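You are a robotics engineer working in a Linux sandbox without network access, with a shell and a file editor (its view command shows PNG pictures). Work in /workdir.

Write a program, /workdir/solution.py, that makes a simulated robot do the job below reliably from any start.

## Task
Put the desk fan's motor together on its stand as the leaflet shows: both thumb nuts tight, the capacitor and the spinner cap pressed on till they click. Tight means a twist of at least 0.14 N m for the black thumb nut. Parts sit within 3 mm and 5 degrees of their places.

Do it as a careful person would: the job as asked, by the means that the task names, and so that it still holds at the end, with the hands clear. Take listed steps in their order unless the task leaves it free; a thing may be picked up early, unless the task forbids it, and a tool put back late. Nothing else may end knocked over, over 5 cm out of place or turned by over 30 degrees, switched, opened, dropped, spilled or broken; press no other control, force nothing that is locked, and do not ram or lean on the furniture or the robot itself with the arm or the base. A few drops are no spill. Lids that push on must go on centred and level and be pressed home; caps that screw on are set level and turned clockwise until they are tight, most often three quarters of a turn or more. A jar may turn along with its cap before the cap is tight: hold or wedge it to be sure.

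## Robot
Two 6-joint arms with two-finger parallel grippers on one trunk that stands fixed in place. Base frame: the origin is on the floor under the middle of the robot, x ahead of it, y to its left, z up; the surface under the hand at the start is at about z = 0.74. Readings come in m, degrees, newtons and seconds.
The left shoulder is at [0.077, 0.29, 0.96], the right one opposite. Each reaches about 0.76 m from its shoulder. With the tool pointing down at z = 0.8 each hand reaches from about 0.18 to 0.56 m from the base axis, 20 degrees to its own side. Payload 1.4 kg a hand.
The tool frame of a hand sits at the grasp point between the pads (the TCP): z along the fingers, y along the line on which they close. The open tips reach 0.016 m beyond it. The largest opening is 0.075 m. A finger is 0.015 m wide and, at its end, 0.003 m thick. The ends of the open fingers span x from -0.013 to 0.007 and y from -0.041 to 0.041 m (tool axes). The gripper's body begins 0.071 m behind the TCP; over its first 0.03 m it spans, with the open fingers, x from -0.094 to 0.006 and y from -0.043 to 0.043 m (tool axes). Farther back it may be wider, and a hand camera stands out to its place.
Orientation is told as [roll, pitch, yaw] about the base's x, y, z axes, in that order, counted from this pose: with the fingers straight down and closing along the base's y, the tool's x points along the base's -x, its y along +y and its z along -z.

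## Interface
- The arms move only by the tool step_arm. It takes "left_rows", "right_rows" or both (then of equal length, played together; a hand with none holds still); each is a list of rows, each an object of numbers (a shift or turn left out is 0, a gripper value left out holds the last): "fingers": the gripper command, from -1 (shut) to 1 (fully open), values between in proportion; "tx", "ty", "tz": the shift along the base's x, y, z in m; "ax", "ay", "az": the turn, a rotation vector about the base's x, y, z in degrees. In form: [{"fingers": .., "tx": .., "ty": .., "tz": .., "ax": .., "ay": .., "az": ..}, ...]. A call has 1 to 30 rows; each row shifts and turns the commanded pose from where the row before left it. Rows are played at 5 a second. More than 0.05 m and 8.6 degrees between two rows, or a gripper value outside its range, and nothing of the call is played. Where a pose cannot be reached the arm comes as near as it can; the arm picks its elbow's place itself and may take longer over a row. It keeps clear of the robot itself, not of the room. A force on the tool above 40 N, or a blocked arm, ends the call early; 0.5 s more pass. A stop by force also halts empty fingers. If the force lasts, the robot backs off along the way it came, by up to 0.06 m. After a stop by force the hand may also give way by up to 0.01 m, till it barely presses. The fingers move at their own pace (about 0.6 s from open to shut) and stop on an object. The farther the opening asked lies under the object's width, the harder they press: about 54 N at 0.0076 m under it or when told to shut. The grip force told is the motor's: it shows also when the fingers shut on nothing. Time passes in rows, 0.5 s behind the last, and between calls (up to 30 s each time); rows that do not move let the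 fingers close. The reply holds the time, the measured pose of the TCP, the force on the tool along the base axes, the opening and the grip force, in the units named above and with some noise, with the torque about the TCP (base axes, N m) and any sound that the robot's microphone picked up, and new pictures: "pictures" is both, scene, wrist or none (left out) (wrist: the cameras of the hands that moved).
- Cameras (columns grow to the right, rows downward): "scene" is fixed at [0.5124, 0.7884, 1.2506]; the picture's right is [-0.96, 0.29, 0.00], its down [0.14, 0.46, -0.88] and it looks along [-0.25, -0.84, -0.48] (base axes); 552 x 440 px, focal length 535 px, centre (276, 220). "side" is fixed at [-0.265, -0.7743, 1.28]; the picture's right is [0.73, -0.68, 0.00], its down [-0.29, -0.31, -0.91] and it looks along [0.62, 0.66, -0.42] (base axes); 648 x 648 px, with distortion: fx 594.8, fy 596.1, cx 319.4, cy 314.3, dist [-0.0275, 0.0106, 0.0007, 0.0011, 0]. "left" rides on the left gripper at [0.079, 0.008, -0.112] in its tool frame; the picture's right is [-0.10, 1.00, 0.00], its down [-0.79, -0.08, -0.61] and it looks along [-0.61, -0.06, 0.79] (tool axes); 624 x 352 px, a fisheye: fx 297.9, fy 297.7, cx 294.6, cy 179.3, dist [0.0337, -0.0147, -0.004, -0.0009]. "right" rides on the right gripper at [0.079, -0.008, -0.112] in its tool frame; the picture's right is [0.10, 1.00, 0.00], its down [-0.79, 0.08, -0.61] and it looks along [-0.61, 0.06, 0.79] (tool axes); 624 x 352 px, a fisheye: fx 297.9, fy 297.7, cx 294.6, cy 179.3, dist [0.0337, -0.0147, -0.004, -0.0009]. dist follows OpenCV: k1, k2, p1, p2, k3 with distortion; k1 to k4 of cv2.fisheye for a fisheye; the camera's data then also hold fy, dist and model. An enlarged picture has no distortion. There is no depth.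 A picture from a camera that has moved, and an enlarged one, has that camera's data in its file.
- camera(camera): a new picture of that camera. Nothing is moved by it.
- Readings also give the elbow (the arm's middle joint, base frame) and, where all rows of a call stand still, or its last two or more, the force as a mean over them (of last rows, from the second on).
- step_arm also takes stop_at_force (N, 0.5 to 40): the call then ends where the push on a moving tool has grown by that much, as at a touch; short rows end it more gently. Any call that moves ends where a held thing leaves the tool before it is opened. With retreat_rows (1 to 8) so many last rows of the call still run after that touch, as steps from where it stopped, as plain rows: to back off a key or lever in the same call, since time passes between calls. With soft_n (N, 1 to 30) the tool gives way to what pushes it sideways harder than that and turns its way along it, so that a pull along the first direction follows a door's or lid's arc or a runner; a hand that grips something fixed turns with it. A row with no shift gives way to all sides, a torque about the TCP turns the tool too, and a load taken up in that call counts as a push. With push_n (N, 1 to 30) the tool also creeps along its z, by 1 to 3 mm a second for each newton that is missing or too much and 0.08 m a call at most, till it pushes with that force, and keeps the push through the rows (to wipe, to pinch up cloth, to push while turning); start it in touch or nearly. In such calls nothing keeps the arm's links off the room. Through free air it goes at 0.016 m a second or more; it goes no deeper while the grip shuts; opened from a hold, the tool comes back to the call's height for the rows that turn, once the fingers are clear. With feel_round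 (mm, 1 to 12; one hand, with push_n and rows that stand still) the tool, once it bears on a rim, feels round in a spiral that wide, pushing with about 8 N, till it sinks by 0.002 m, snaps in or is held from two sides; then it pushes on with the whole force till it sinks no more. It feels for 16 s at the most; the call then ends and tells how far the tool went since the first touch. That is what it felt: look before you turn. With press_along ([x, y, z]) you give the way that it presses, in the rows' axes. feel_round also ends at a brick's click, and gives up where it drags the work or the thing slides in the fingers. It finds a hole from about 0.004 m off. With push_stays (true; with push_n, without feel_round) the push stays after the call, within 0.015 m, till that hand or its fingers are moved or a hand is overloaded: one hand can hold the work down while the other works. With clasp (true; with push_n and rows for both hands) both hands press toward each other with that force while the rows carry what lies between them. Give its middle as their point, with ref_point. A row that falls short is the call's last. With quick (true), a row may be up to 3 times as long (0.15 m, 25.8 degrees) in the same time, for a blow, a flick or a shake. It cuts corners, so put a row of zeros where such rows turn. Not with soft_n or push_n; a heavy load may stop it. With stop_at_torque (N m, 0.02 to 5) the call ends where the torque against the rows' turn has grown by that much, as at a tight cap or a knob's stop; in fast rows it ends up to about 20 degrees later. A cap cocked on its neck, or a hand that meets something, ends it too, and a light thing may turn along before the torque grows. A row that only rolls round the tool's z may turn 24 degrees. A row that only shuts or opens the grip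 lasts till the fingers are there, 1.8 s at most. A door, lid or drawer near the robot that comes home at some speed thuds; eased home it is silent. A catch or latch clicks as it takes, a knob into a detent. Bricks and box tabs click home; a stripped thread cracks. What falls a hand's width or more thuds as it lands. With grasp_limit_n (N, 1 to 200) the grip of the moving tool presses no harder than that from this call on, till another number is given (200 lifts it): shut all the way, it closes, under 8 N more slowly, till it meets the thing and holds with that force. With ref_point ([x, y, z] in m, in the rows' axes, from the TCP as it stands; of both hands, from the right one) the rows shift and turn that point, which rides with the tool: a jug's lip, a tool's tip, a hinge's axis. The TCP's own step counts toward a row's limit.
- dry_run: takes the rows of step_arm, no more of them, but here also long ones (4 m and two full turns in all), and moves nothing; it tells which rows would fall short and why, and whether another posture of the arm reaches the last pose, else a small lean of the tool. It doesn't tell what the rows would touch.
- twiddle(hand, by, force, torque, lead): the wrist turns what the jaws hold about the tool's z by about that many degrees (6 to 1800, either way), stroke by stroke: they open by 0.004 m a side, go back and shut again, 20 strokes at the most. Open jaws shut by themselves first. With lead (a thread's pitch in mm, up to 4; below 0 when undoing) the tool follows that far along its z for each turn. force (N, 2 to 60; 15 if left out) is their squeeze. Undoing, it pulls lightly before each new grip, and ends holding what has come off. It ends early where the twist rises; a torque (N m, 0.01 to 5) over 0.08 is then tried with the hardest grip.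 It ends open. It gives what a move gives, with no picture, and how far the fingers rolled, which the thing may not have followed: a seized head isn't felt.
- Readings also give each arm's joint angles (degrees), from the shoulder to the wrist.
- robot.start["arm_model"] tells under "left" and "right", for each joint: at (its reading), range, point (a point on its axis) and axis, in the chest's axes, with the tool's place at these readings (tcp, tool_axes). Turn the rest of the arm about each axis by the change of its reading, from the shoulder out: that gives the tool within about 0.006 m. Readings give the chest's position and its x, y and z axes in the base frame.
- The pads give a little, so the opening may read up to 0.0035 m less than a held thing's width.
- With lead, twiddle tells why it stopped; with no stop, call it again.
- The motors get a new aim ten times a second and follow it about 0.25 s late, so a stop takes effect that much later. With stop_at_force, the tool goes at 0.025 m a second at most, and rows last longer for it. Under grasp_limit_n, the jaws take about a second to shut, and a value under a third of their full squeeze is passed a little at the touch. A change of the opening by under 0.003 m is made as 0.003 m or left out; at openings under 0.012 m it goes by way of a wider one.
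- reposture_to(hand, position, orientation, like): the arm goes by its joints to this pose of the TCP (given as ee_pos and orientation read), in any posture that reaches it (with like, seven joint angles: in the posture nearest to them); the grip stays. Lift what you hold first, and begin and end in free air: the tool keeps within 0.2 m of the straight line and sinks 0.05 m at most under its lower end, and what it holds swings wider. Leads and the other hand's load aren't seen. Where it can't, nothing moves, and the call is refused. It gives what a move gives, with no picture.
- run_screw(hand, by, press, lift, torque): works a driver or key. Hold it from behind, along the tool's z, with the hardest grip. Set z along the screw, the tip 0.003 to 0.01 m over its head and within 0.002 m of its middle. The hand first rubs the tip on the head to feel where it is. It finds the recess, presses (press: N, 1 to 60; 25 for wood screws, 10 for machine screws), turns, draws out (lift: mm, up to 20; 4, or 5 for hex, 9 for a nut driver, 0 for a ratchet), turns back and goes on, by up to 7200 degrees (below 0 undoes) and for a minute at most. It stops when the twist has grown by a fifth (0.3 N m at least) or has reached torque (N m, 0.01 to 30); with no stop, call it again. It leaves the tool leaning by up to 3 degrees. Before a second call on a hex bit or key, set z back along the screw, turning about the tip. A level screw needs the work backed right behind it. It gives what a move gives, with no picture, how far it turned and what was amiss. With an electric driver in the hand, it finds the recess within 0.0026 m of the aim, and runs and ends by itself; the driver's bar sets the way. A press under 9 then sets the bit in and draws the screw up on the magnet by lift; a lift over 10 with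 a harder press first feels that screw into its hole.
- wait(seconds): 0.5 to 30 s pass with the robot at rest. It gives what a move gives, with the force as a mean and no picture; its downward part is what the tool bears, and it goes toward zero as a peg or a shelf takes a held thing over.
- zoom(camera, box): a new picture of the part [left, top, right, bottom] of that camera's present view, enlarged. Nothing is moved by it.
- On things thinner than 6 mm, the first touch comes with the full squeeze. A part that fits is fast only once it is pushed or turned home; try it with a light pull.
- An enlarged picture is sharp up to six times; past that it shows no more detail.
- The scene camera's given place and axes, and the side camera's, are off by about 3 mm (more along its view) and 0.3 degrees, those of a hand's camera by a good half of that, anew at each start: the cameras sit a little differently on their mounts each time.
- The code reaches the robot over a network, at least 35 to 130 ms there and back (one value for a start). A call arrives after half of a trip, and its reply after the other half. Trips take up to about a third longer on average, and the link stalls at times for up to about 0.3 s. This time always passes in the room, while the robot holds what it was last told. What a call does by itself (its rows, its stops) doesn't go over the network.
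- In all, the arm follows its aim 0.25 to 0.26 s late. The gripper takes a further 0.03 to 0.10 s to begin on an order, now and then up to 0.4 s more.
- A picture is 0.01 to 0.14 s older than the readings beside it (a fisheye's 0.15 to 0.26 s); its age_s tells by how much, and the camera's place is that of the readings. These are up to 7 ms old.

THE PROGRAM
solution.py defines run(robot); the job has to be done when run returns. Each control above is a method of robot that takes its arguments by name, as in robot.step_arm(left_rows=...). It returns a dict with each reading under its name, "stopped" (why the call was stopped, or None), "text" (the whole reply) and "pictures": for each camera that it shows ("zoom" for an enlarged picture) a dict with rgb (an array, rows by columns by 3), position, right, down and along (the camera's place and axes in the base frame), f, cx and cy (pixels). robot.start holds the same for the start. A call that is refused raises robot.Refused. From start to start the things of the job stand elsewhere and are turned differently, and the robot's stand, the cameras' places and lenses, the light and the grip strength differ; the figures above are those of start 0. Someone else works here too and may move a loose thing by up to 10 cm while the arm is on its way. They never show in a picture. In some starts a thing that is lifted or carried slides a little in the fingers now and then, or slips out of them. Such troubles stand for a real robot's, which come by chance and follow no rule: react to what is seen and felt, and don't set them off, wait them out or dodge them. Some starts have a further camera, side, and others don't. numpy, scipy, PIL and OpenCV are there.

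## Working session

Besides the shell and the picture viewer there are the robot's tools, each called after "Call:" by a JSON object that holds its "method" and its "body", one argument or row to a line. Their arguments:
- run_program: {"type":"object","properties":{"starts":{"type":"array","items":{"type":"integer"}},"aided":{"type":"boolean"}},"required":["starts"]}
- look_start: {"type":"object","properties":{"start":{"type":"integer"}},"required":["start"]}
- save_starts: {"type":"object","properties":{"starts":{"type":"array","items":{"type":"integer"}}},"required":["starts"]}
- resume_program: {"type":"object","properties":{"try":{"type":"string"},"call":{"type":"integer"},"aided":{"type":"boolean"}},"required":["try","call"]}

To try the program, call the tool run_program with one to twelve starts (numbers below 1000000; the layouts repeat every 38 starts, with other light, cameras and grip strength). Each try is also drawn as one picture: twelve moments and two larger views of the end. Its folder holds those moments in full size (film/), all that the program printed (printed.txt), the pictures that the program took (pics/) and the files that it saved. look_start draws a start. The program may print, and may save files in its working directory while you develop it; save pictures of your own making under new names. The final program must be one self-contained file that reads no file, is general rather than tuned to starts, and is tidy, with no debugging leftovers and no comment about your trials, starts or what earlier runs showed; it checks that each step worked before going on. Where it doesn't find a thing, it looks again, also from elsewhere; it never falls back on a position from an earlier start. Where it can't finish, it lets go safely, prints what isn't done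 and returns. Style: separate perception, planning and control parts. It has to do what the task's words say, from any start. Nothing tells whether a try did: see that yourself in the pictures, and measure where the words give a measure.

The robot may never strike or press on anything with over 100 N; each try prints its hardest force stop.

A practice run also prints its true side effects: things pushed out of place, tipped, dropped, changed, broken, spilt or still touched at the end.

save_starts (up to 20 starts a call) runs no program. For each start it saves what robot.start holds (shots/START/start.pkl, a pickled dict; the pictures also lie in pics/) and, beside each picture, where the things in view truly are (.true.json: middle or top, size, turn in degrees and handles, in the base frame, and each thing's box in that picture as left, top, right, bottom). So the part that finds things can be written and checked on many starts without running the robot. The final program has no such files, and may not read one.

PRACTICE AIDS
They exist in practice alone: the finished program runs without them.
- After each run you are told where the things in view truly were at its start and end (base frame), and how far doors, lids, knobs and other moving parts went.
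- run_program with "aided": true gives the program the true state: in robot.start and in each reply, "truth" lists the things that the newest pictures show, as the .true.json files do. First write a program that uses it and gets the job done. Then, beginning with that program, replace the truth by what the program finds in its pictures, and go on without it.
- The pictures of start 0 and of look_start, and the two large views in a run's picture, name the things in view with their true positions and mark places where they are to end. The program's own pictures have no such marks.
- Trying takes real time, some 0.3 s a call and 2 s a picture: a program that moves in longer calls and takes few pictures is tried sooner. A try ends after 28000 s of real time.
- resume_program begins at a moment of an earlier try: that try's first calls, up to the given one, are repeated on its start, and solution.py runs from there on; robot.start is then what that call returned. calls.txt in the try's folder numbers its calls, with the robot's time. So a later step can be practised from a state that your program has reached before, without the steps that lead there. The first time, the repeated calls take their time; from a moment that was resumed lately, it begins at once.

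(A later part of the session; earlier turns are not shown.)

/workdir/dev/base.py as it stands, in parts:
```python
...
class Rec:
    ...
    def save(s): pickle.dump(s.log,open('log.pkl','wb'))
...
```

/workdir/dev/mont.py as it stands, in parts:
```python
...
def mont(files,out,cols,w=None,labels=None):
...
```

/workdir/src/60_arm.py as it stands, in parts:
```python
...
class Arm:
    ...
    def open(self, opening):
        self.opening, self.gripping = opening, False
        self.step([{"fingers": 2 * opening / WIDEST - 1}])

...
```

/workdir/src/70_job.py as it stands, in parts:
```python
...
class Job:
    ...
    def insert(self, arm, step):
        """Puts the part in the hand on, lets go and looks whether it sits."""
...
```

View /workdir/runs/049_start542/film.png

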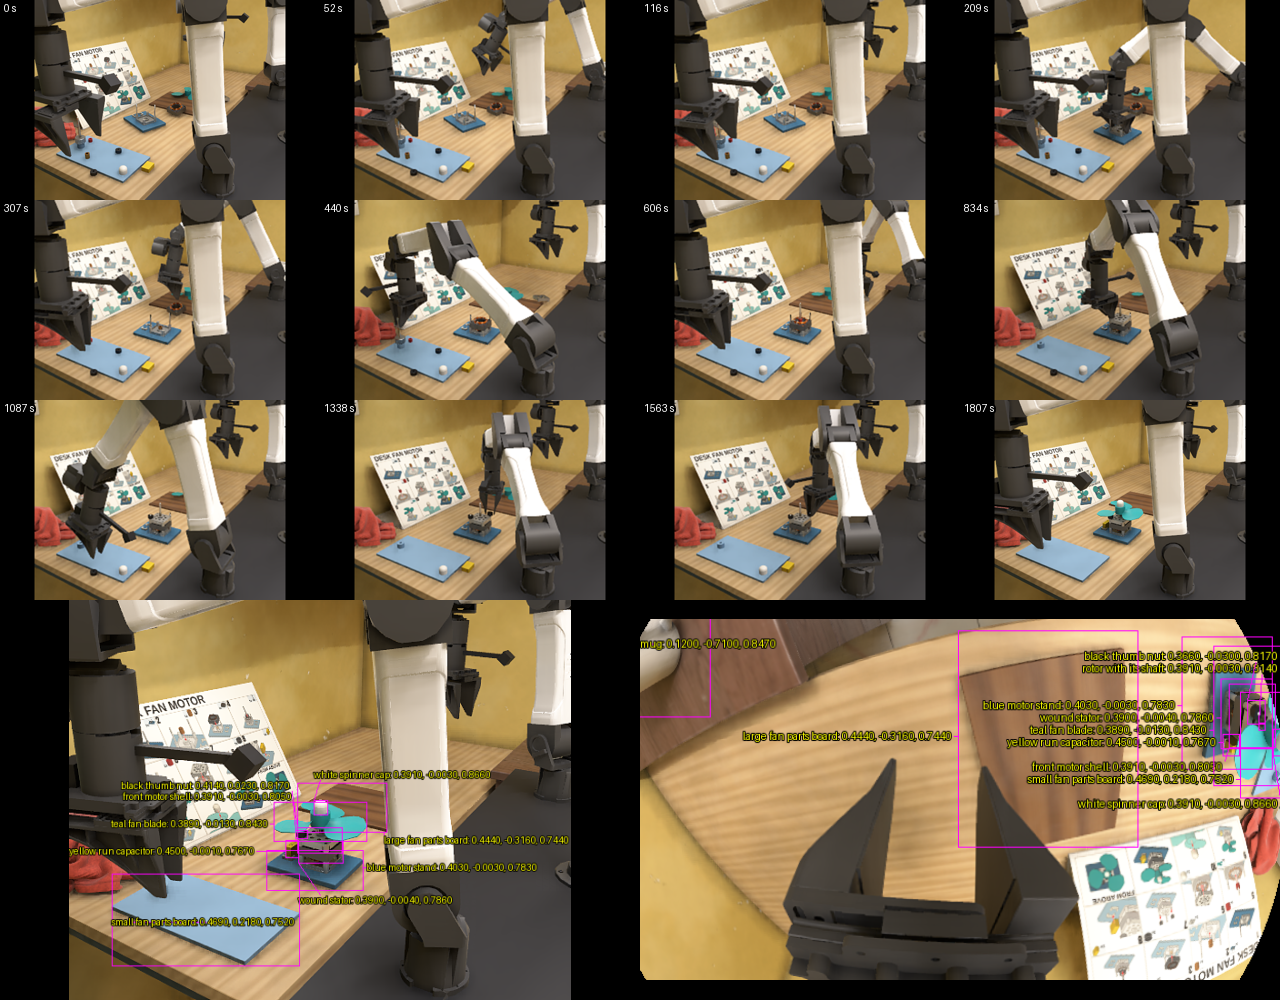

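```bash
cd /workdir; cat runs/049_start54[12]/calls.txt | cut -d' ' -f4- | sort | uniq -c; ls runs/049_start542/pics | wc -l; ls runs/049_start542/pics | head -5; cat runs/049_start542/pics/$(ls runs/049_start542/pics | grep json | sed -n 20p); echo; grep -n -A14 "def sits" src/35_world.py; cat dev/mont.py
python3 - <<'EOF'
import glob,numpy as np
from PIL import Image,ImageDraw
ds=sorted(glob.glob('/workdir/runs/04[89]_start*'))
W,H=400,320
M=Image.new('RGB',(4*W,4*H))
for k,d in enumerate(ds):
    im=Image.open(sorted(glob.glob(d+'/film/*.png'))[-1]).convert('RGB').resize((W,H),Image.LANCZOS)
    ImageDraw.Draw(im).text((4,4),d[-3:],fill=(255,0,0)); M.paste(im,(k%4*W,k//4*H))
M.save('/tmp/ends.png'); print(len(ds))
EOF
```

```text
     59 camera
   1221 step_arm
    247 zoom
322
000_left.json
000_left.png
000_right.json
000_right.png
000_scene.json
{"position": [0.3838, -0.1191, 0.9621], "right": [-0.1269, 0.9915, -0.0284], "down": [0.2974, 0.0654, 0.9525], "along": [0.9463, 0.1125, -0.3031], "f": 1184.6, "cx": 1001.7, "cy": 801.9, "age_s": 0.181}
141:    def sits(self, thing, seat):
142-        """Whether a part is on its seat, or a nut on the thread over it."""
143-        T, nut = inverse(self.stand.pose) @ thing.pose, thing.kind is NUT
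144-        x, y, z = carry(T, thing.kind.middle) - carry(seat, thing.kind.middle)
145-        tilt = min(tilt_of(T), 180 - tilt_of(T)) if thing.kind.two_way else tilt_of(T)
146-        return np.hypot(x, y) < 2.8 * MM and -3 * MM < z < (8 if nut else 2) * MM and tilt < (10 if nut else 4.5)
147-
148-    def lost_by_the_stand(self, thing):
149-        apart = np.linalg.norm((thing.centre - self.stand.pose[:3, 3])[:2]) if thing.found else np.inf
150-        return bool(thing.kind.seats) and apart < 0.09 + thing.kind.span
151-
152-    def loosen(self, thing, doubt, pivot=None):
153-        """Allows for a shift of the thing and a turn about the pivot, or else about its middle."""
154-        pivot = thing.centre if pivot is None else pivot
155-        slopes = both(thing.parent.pose[:3, :3].T) @ lever(thing.pose[:3, 3] - pivot)
import sys
from PIL import Image, ImageDraw
def mont(files,out,cols,w=None,labels=None):
    ims=[Image.open(f).convert('RGB') if isinstance(f,str) else (f if isinstance(f,Image.Image) else Image.fromarray(f)) for f in files]
    if w: ims=[i.resize((w,int(i.height*w/i.width)),Image.LANCZOS) for i in ims]
    W=max(i.width for i in ims);H=max(i.height for i in ims)
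    rows=(len(ims)+cols-1)//cols
    M=Image.new('RGB',(W*cols,H*rows))
    d=ImageDraw.Draw(M)
    for k,i in enumerate(ims):
        M.paste(i,((k%cols)*W,(k//cols)*H))
        l=labels[k] if labels else (files[k].split('/')[-1] if isinstance(files[k],str) else str(k))
        d.rectangle([(k%cols)*W,(k//cols)*H,(k%cols)*W+6*len(l)+4,(k//cols)*H+12],fill=(0,0,0))
        d.text(((k%cols)*W+2,(k//cols)*H),l,fill=(255,255,0))
    M.save(out)
if __name__=='__main__':
    mont(sys.argv[4:],sys.argv[1],int(sys.argv[2]),int(sys.argv[3]) or None)
16
```

View /tmp/ends.png

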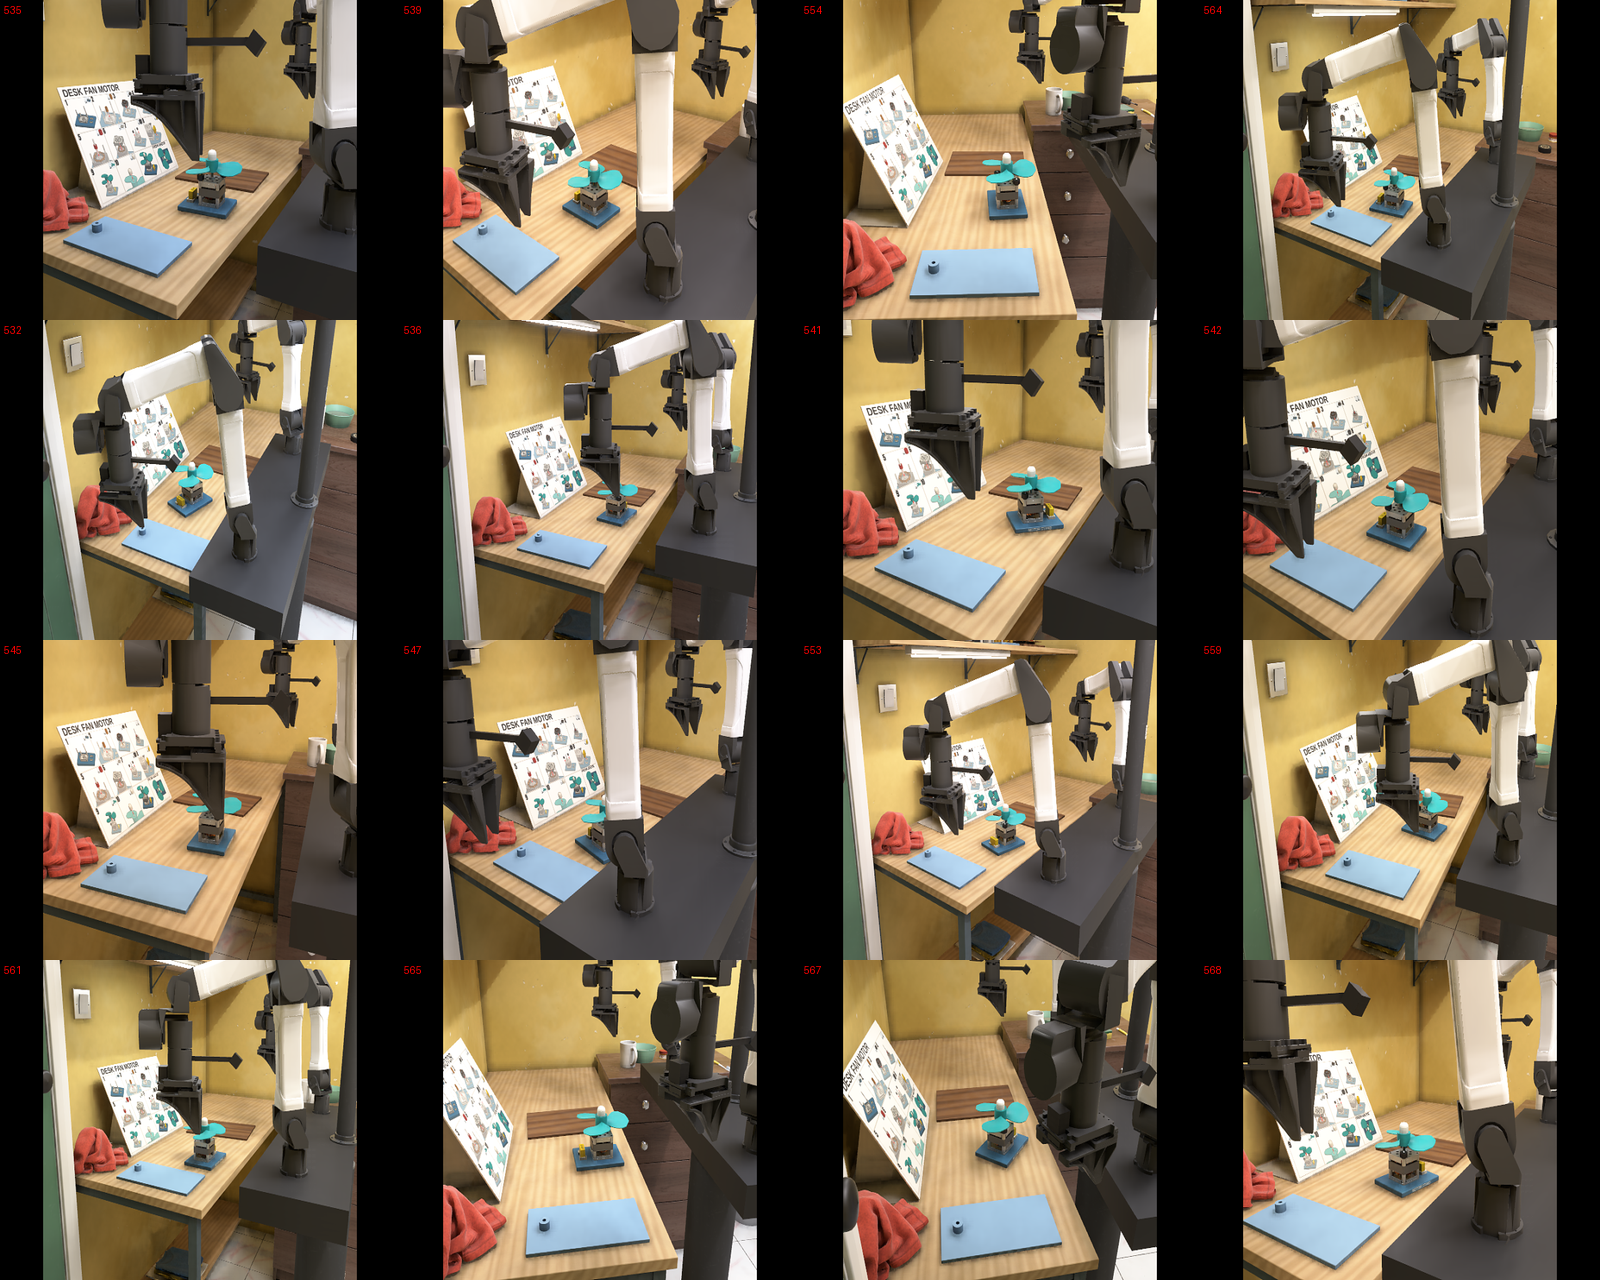

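```bash
cd /workdir; python3 - <<'EOF'
import glob,sys
sys.path.insert(0,'dev')
from mont import mont
from PIL import Image
for s in (542,541):
    fs=sorted(glob.glob(f'runs/049_start{s}/pics/*.png'))[3:]
    ims=[]
    for f in fs:
        im=Image.open(f).convert('RGB'); im.thumbnail((128,128)); ims.append(im)
    mont(ims,f'/tmp/s{s}.png',14,labels=[f.split('/')[-1][:3] for f in fs]); print(len(fs))
EOF
```

```text
158
150
```

View /tmp/s542.png

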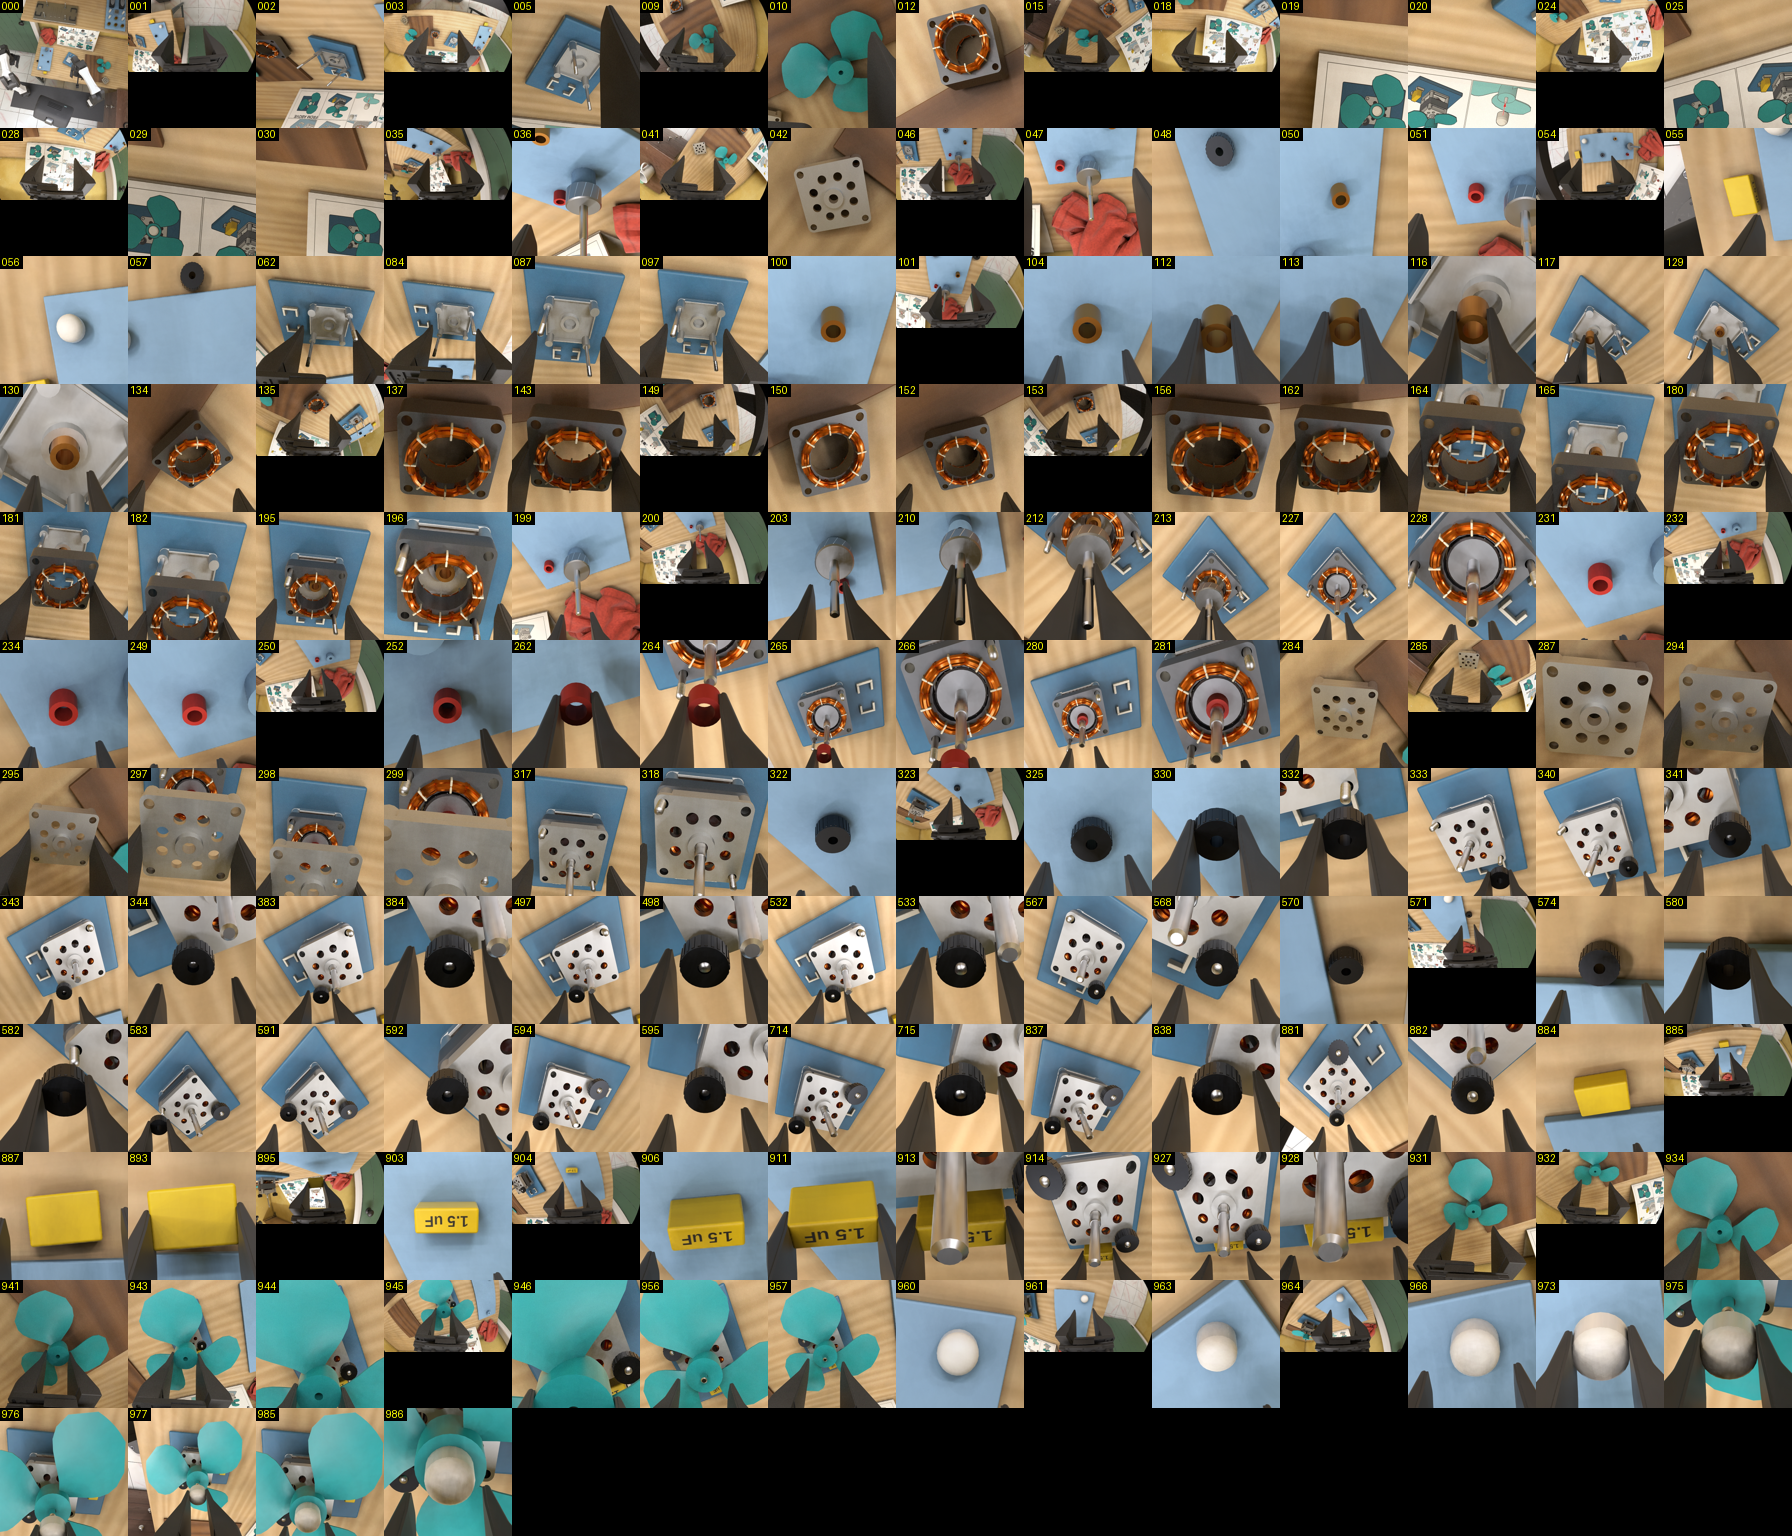

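View /tmp/s541.png

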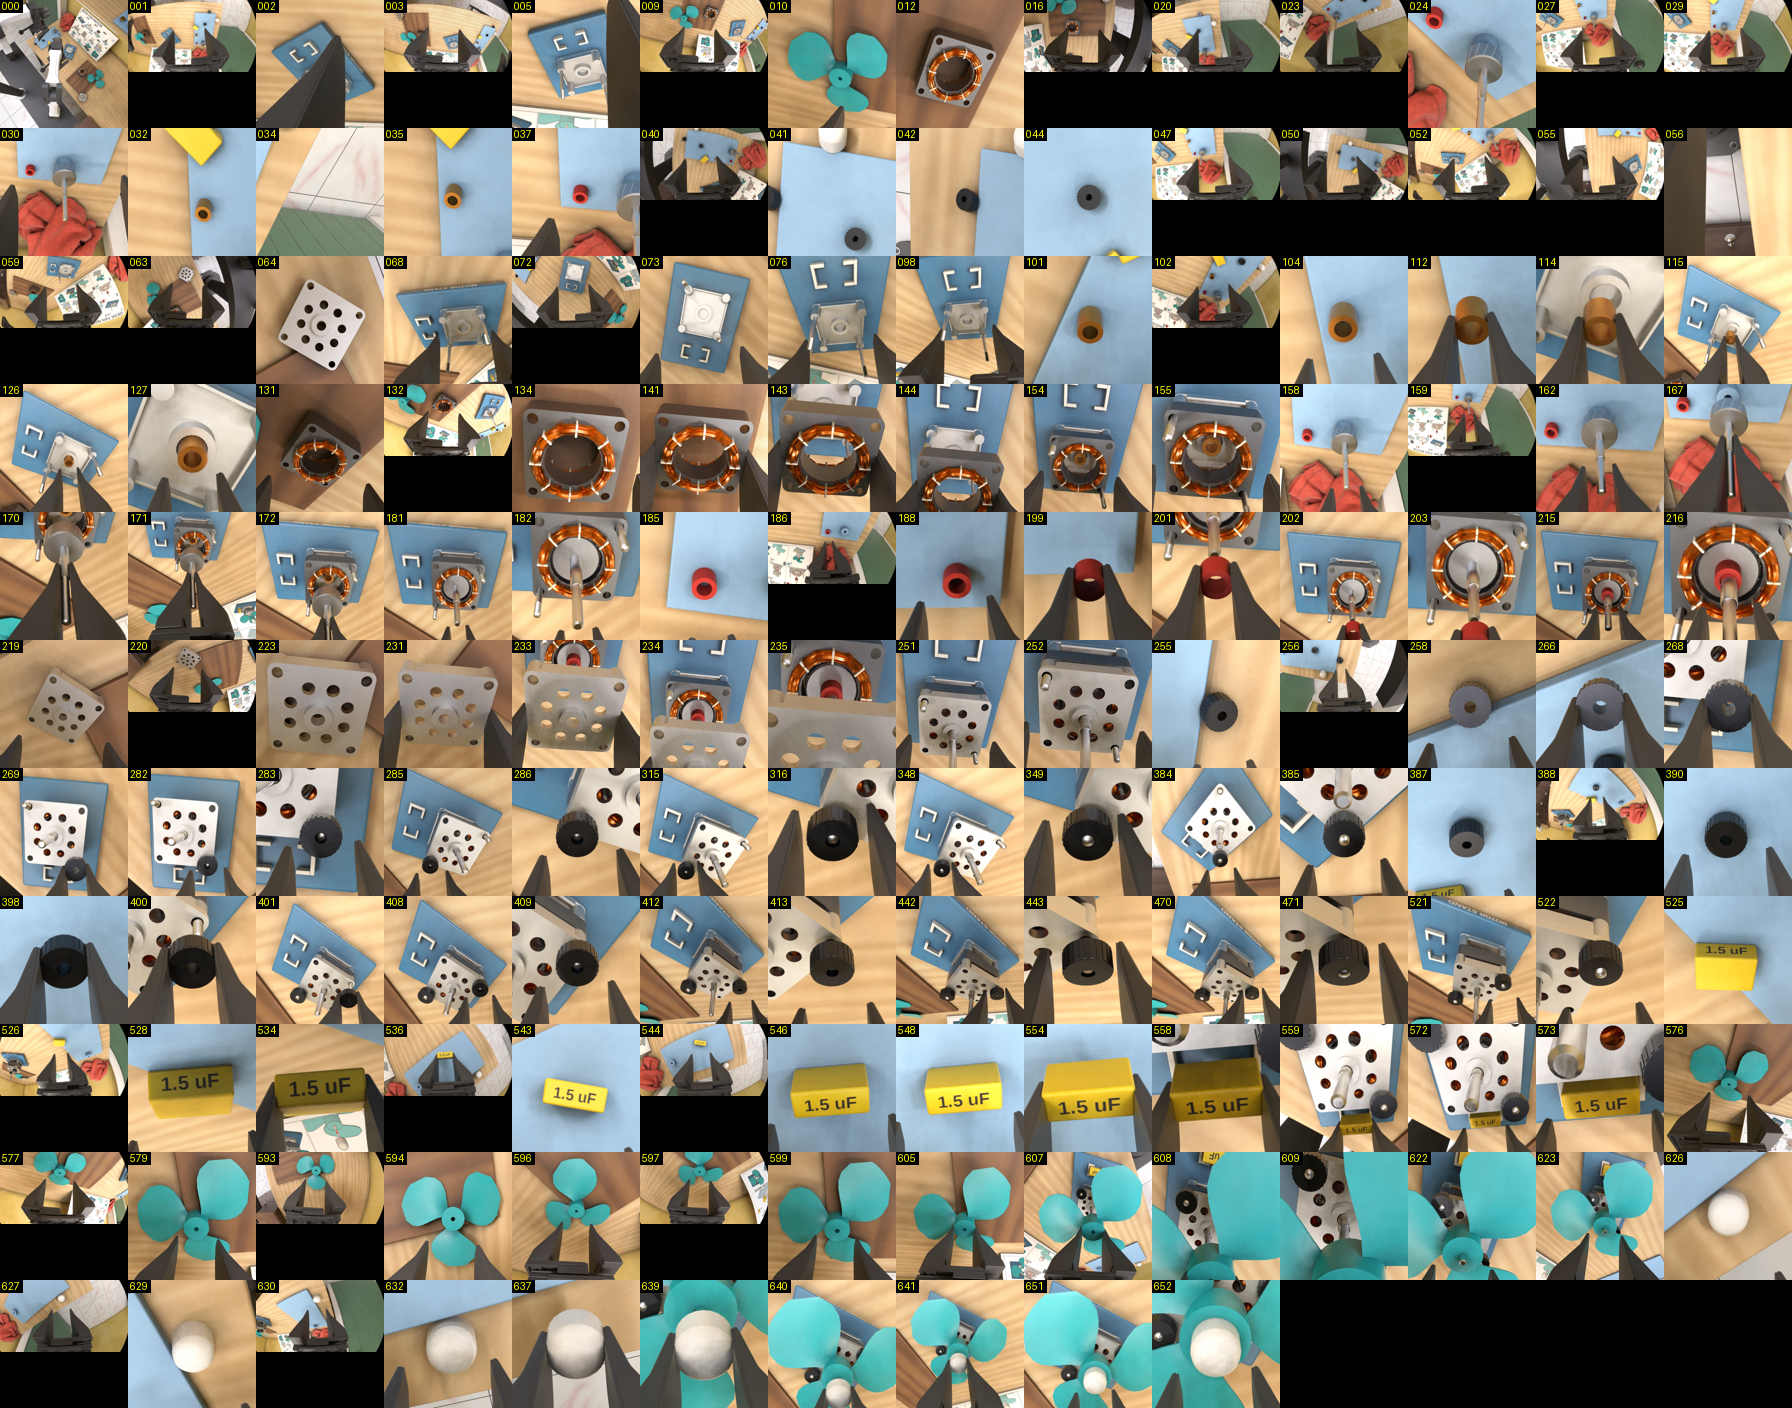

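```bash
cd /workdir; cmp solution.py runs/049_start536/solution.py && cmp solution.py runs/048_start554/solution.py && echo "same as tried"; grep -n -E "truth|pickle|imwrite|\.save\(|[^.a-z_]open\(|^import|^from|print\(" solution.py; grep -n "#" solution.py | grep -v -E "# ={5}|# ----"
```

```text
same as tried
12:import functools
13:import itertools
15:import cv2
16:import numpy as np
17:from scipy.spatial import ConvexHull
18:from scipy.spatial.transform import Rotation
1475:def footprint(kind):
1773:        world, radius = self.world, footprint(thing.kind)
1783:            room = np.linalg.norm((points - other.centre)[:, :2], axis=1) - radius - footprint(other.kind)
1829:            room = np.linalg.norm((carry(T, STAND.middle) - part.centre)[..., :2], axis=-1) - footprint(part.kind)
2043:    def open(self, opening):
2615:                print("Setback:", trouble)
2633:        print("Not done: " + ", ".join(left) if left else "The motor is put together.")
27:# Geometry
149:# Shapes
461:# Perception
665:# Colours: log(R / G), log(B / G) and the log of G against the table's; first the means, then the spreads.
770:# Arm model
918:# What is believed of the room
1121:# Measuring things with the hand cameras
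1404:# Planning
1409:HIGHEST = 0.985  # of the tool: higher up, the wrist may meet a shelf over the bench
1870:# Control
1877:STRETCHED = np.radians(68)  # of the elbow: under this, the arm is slow to come to rest
2299:# The job
```

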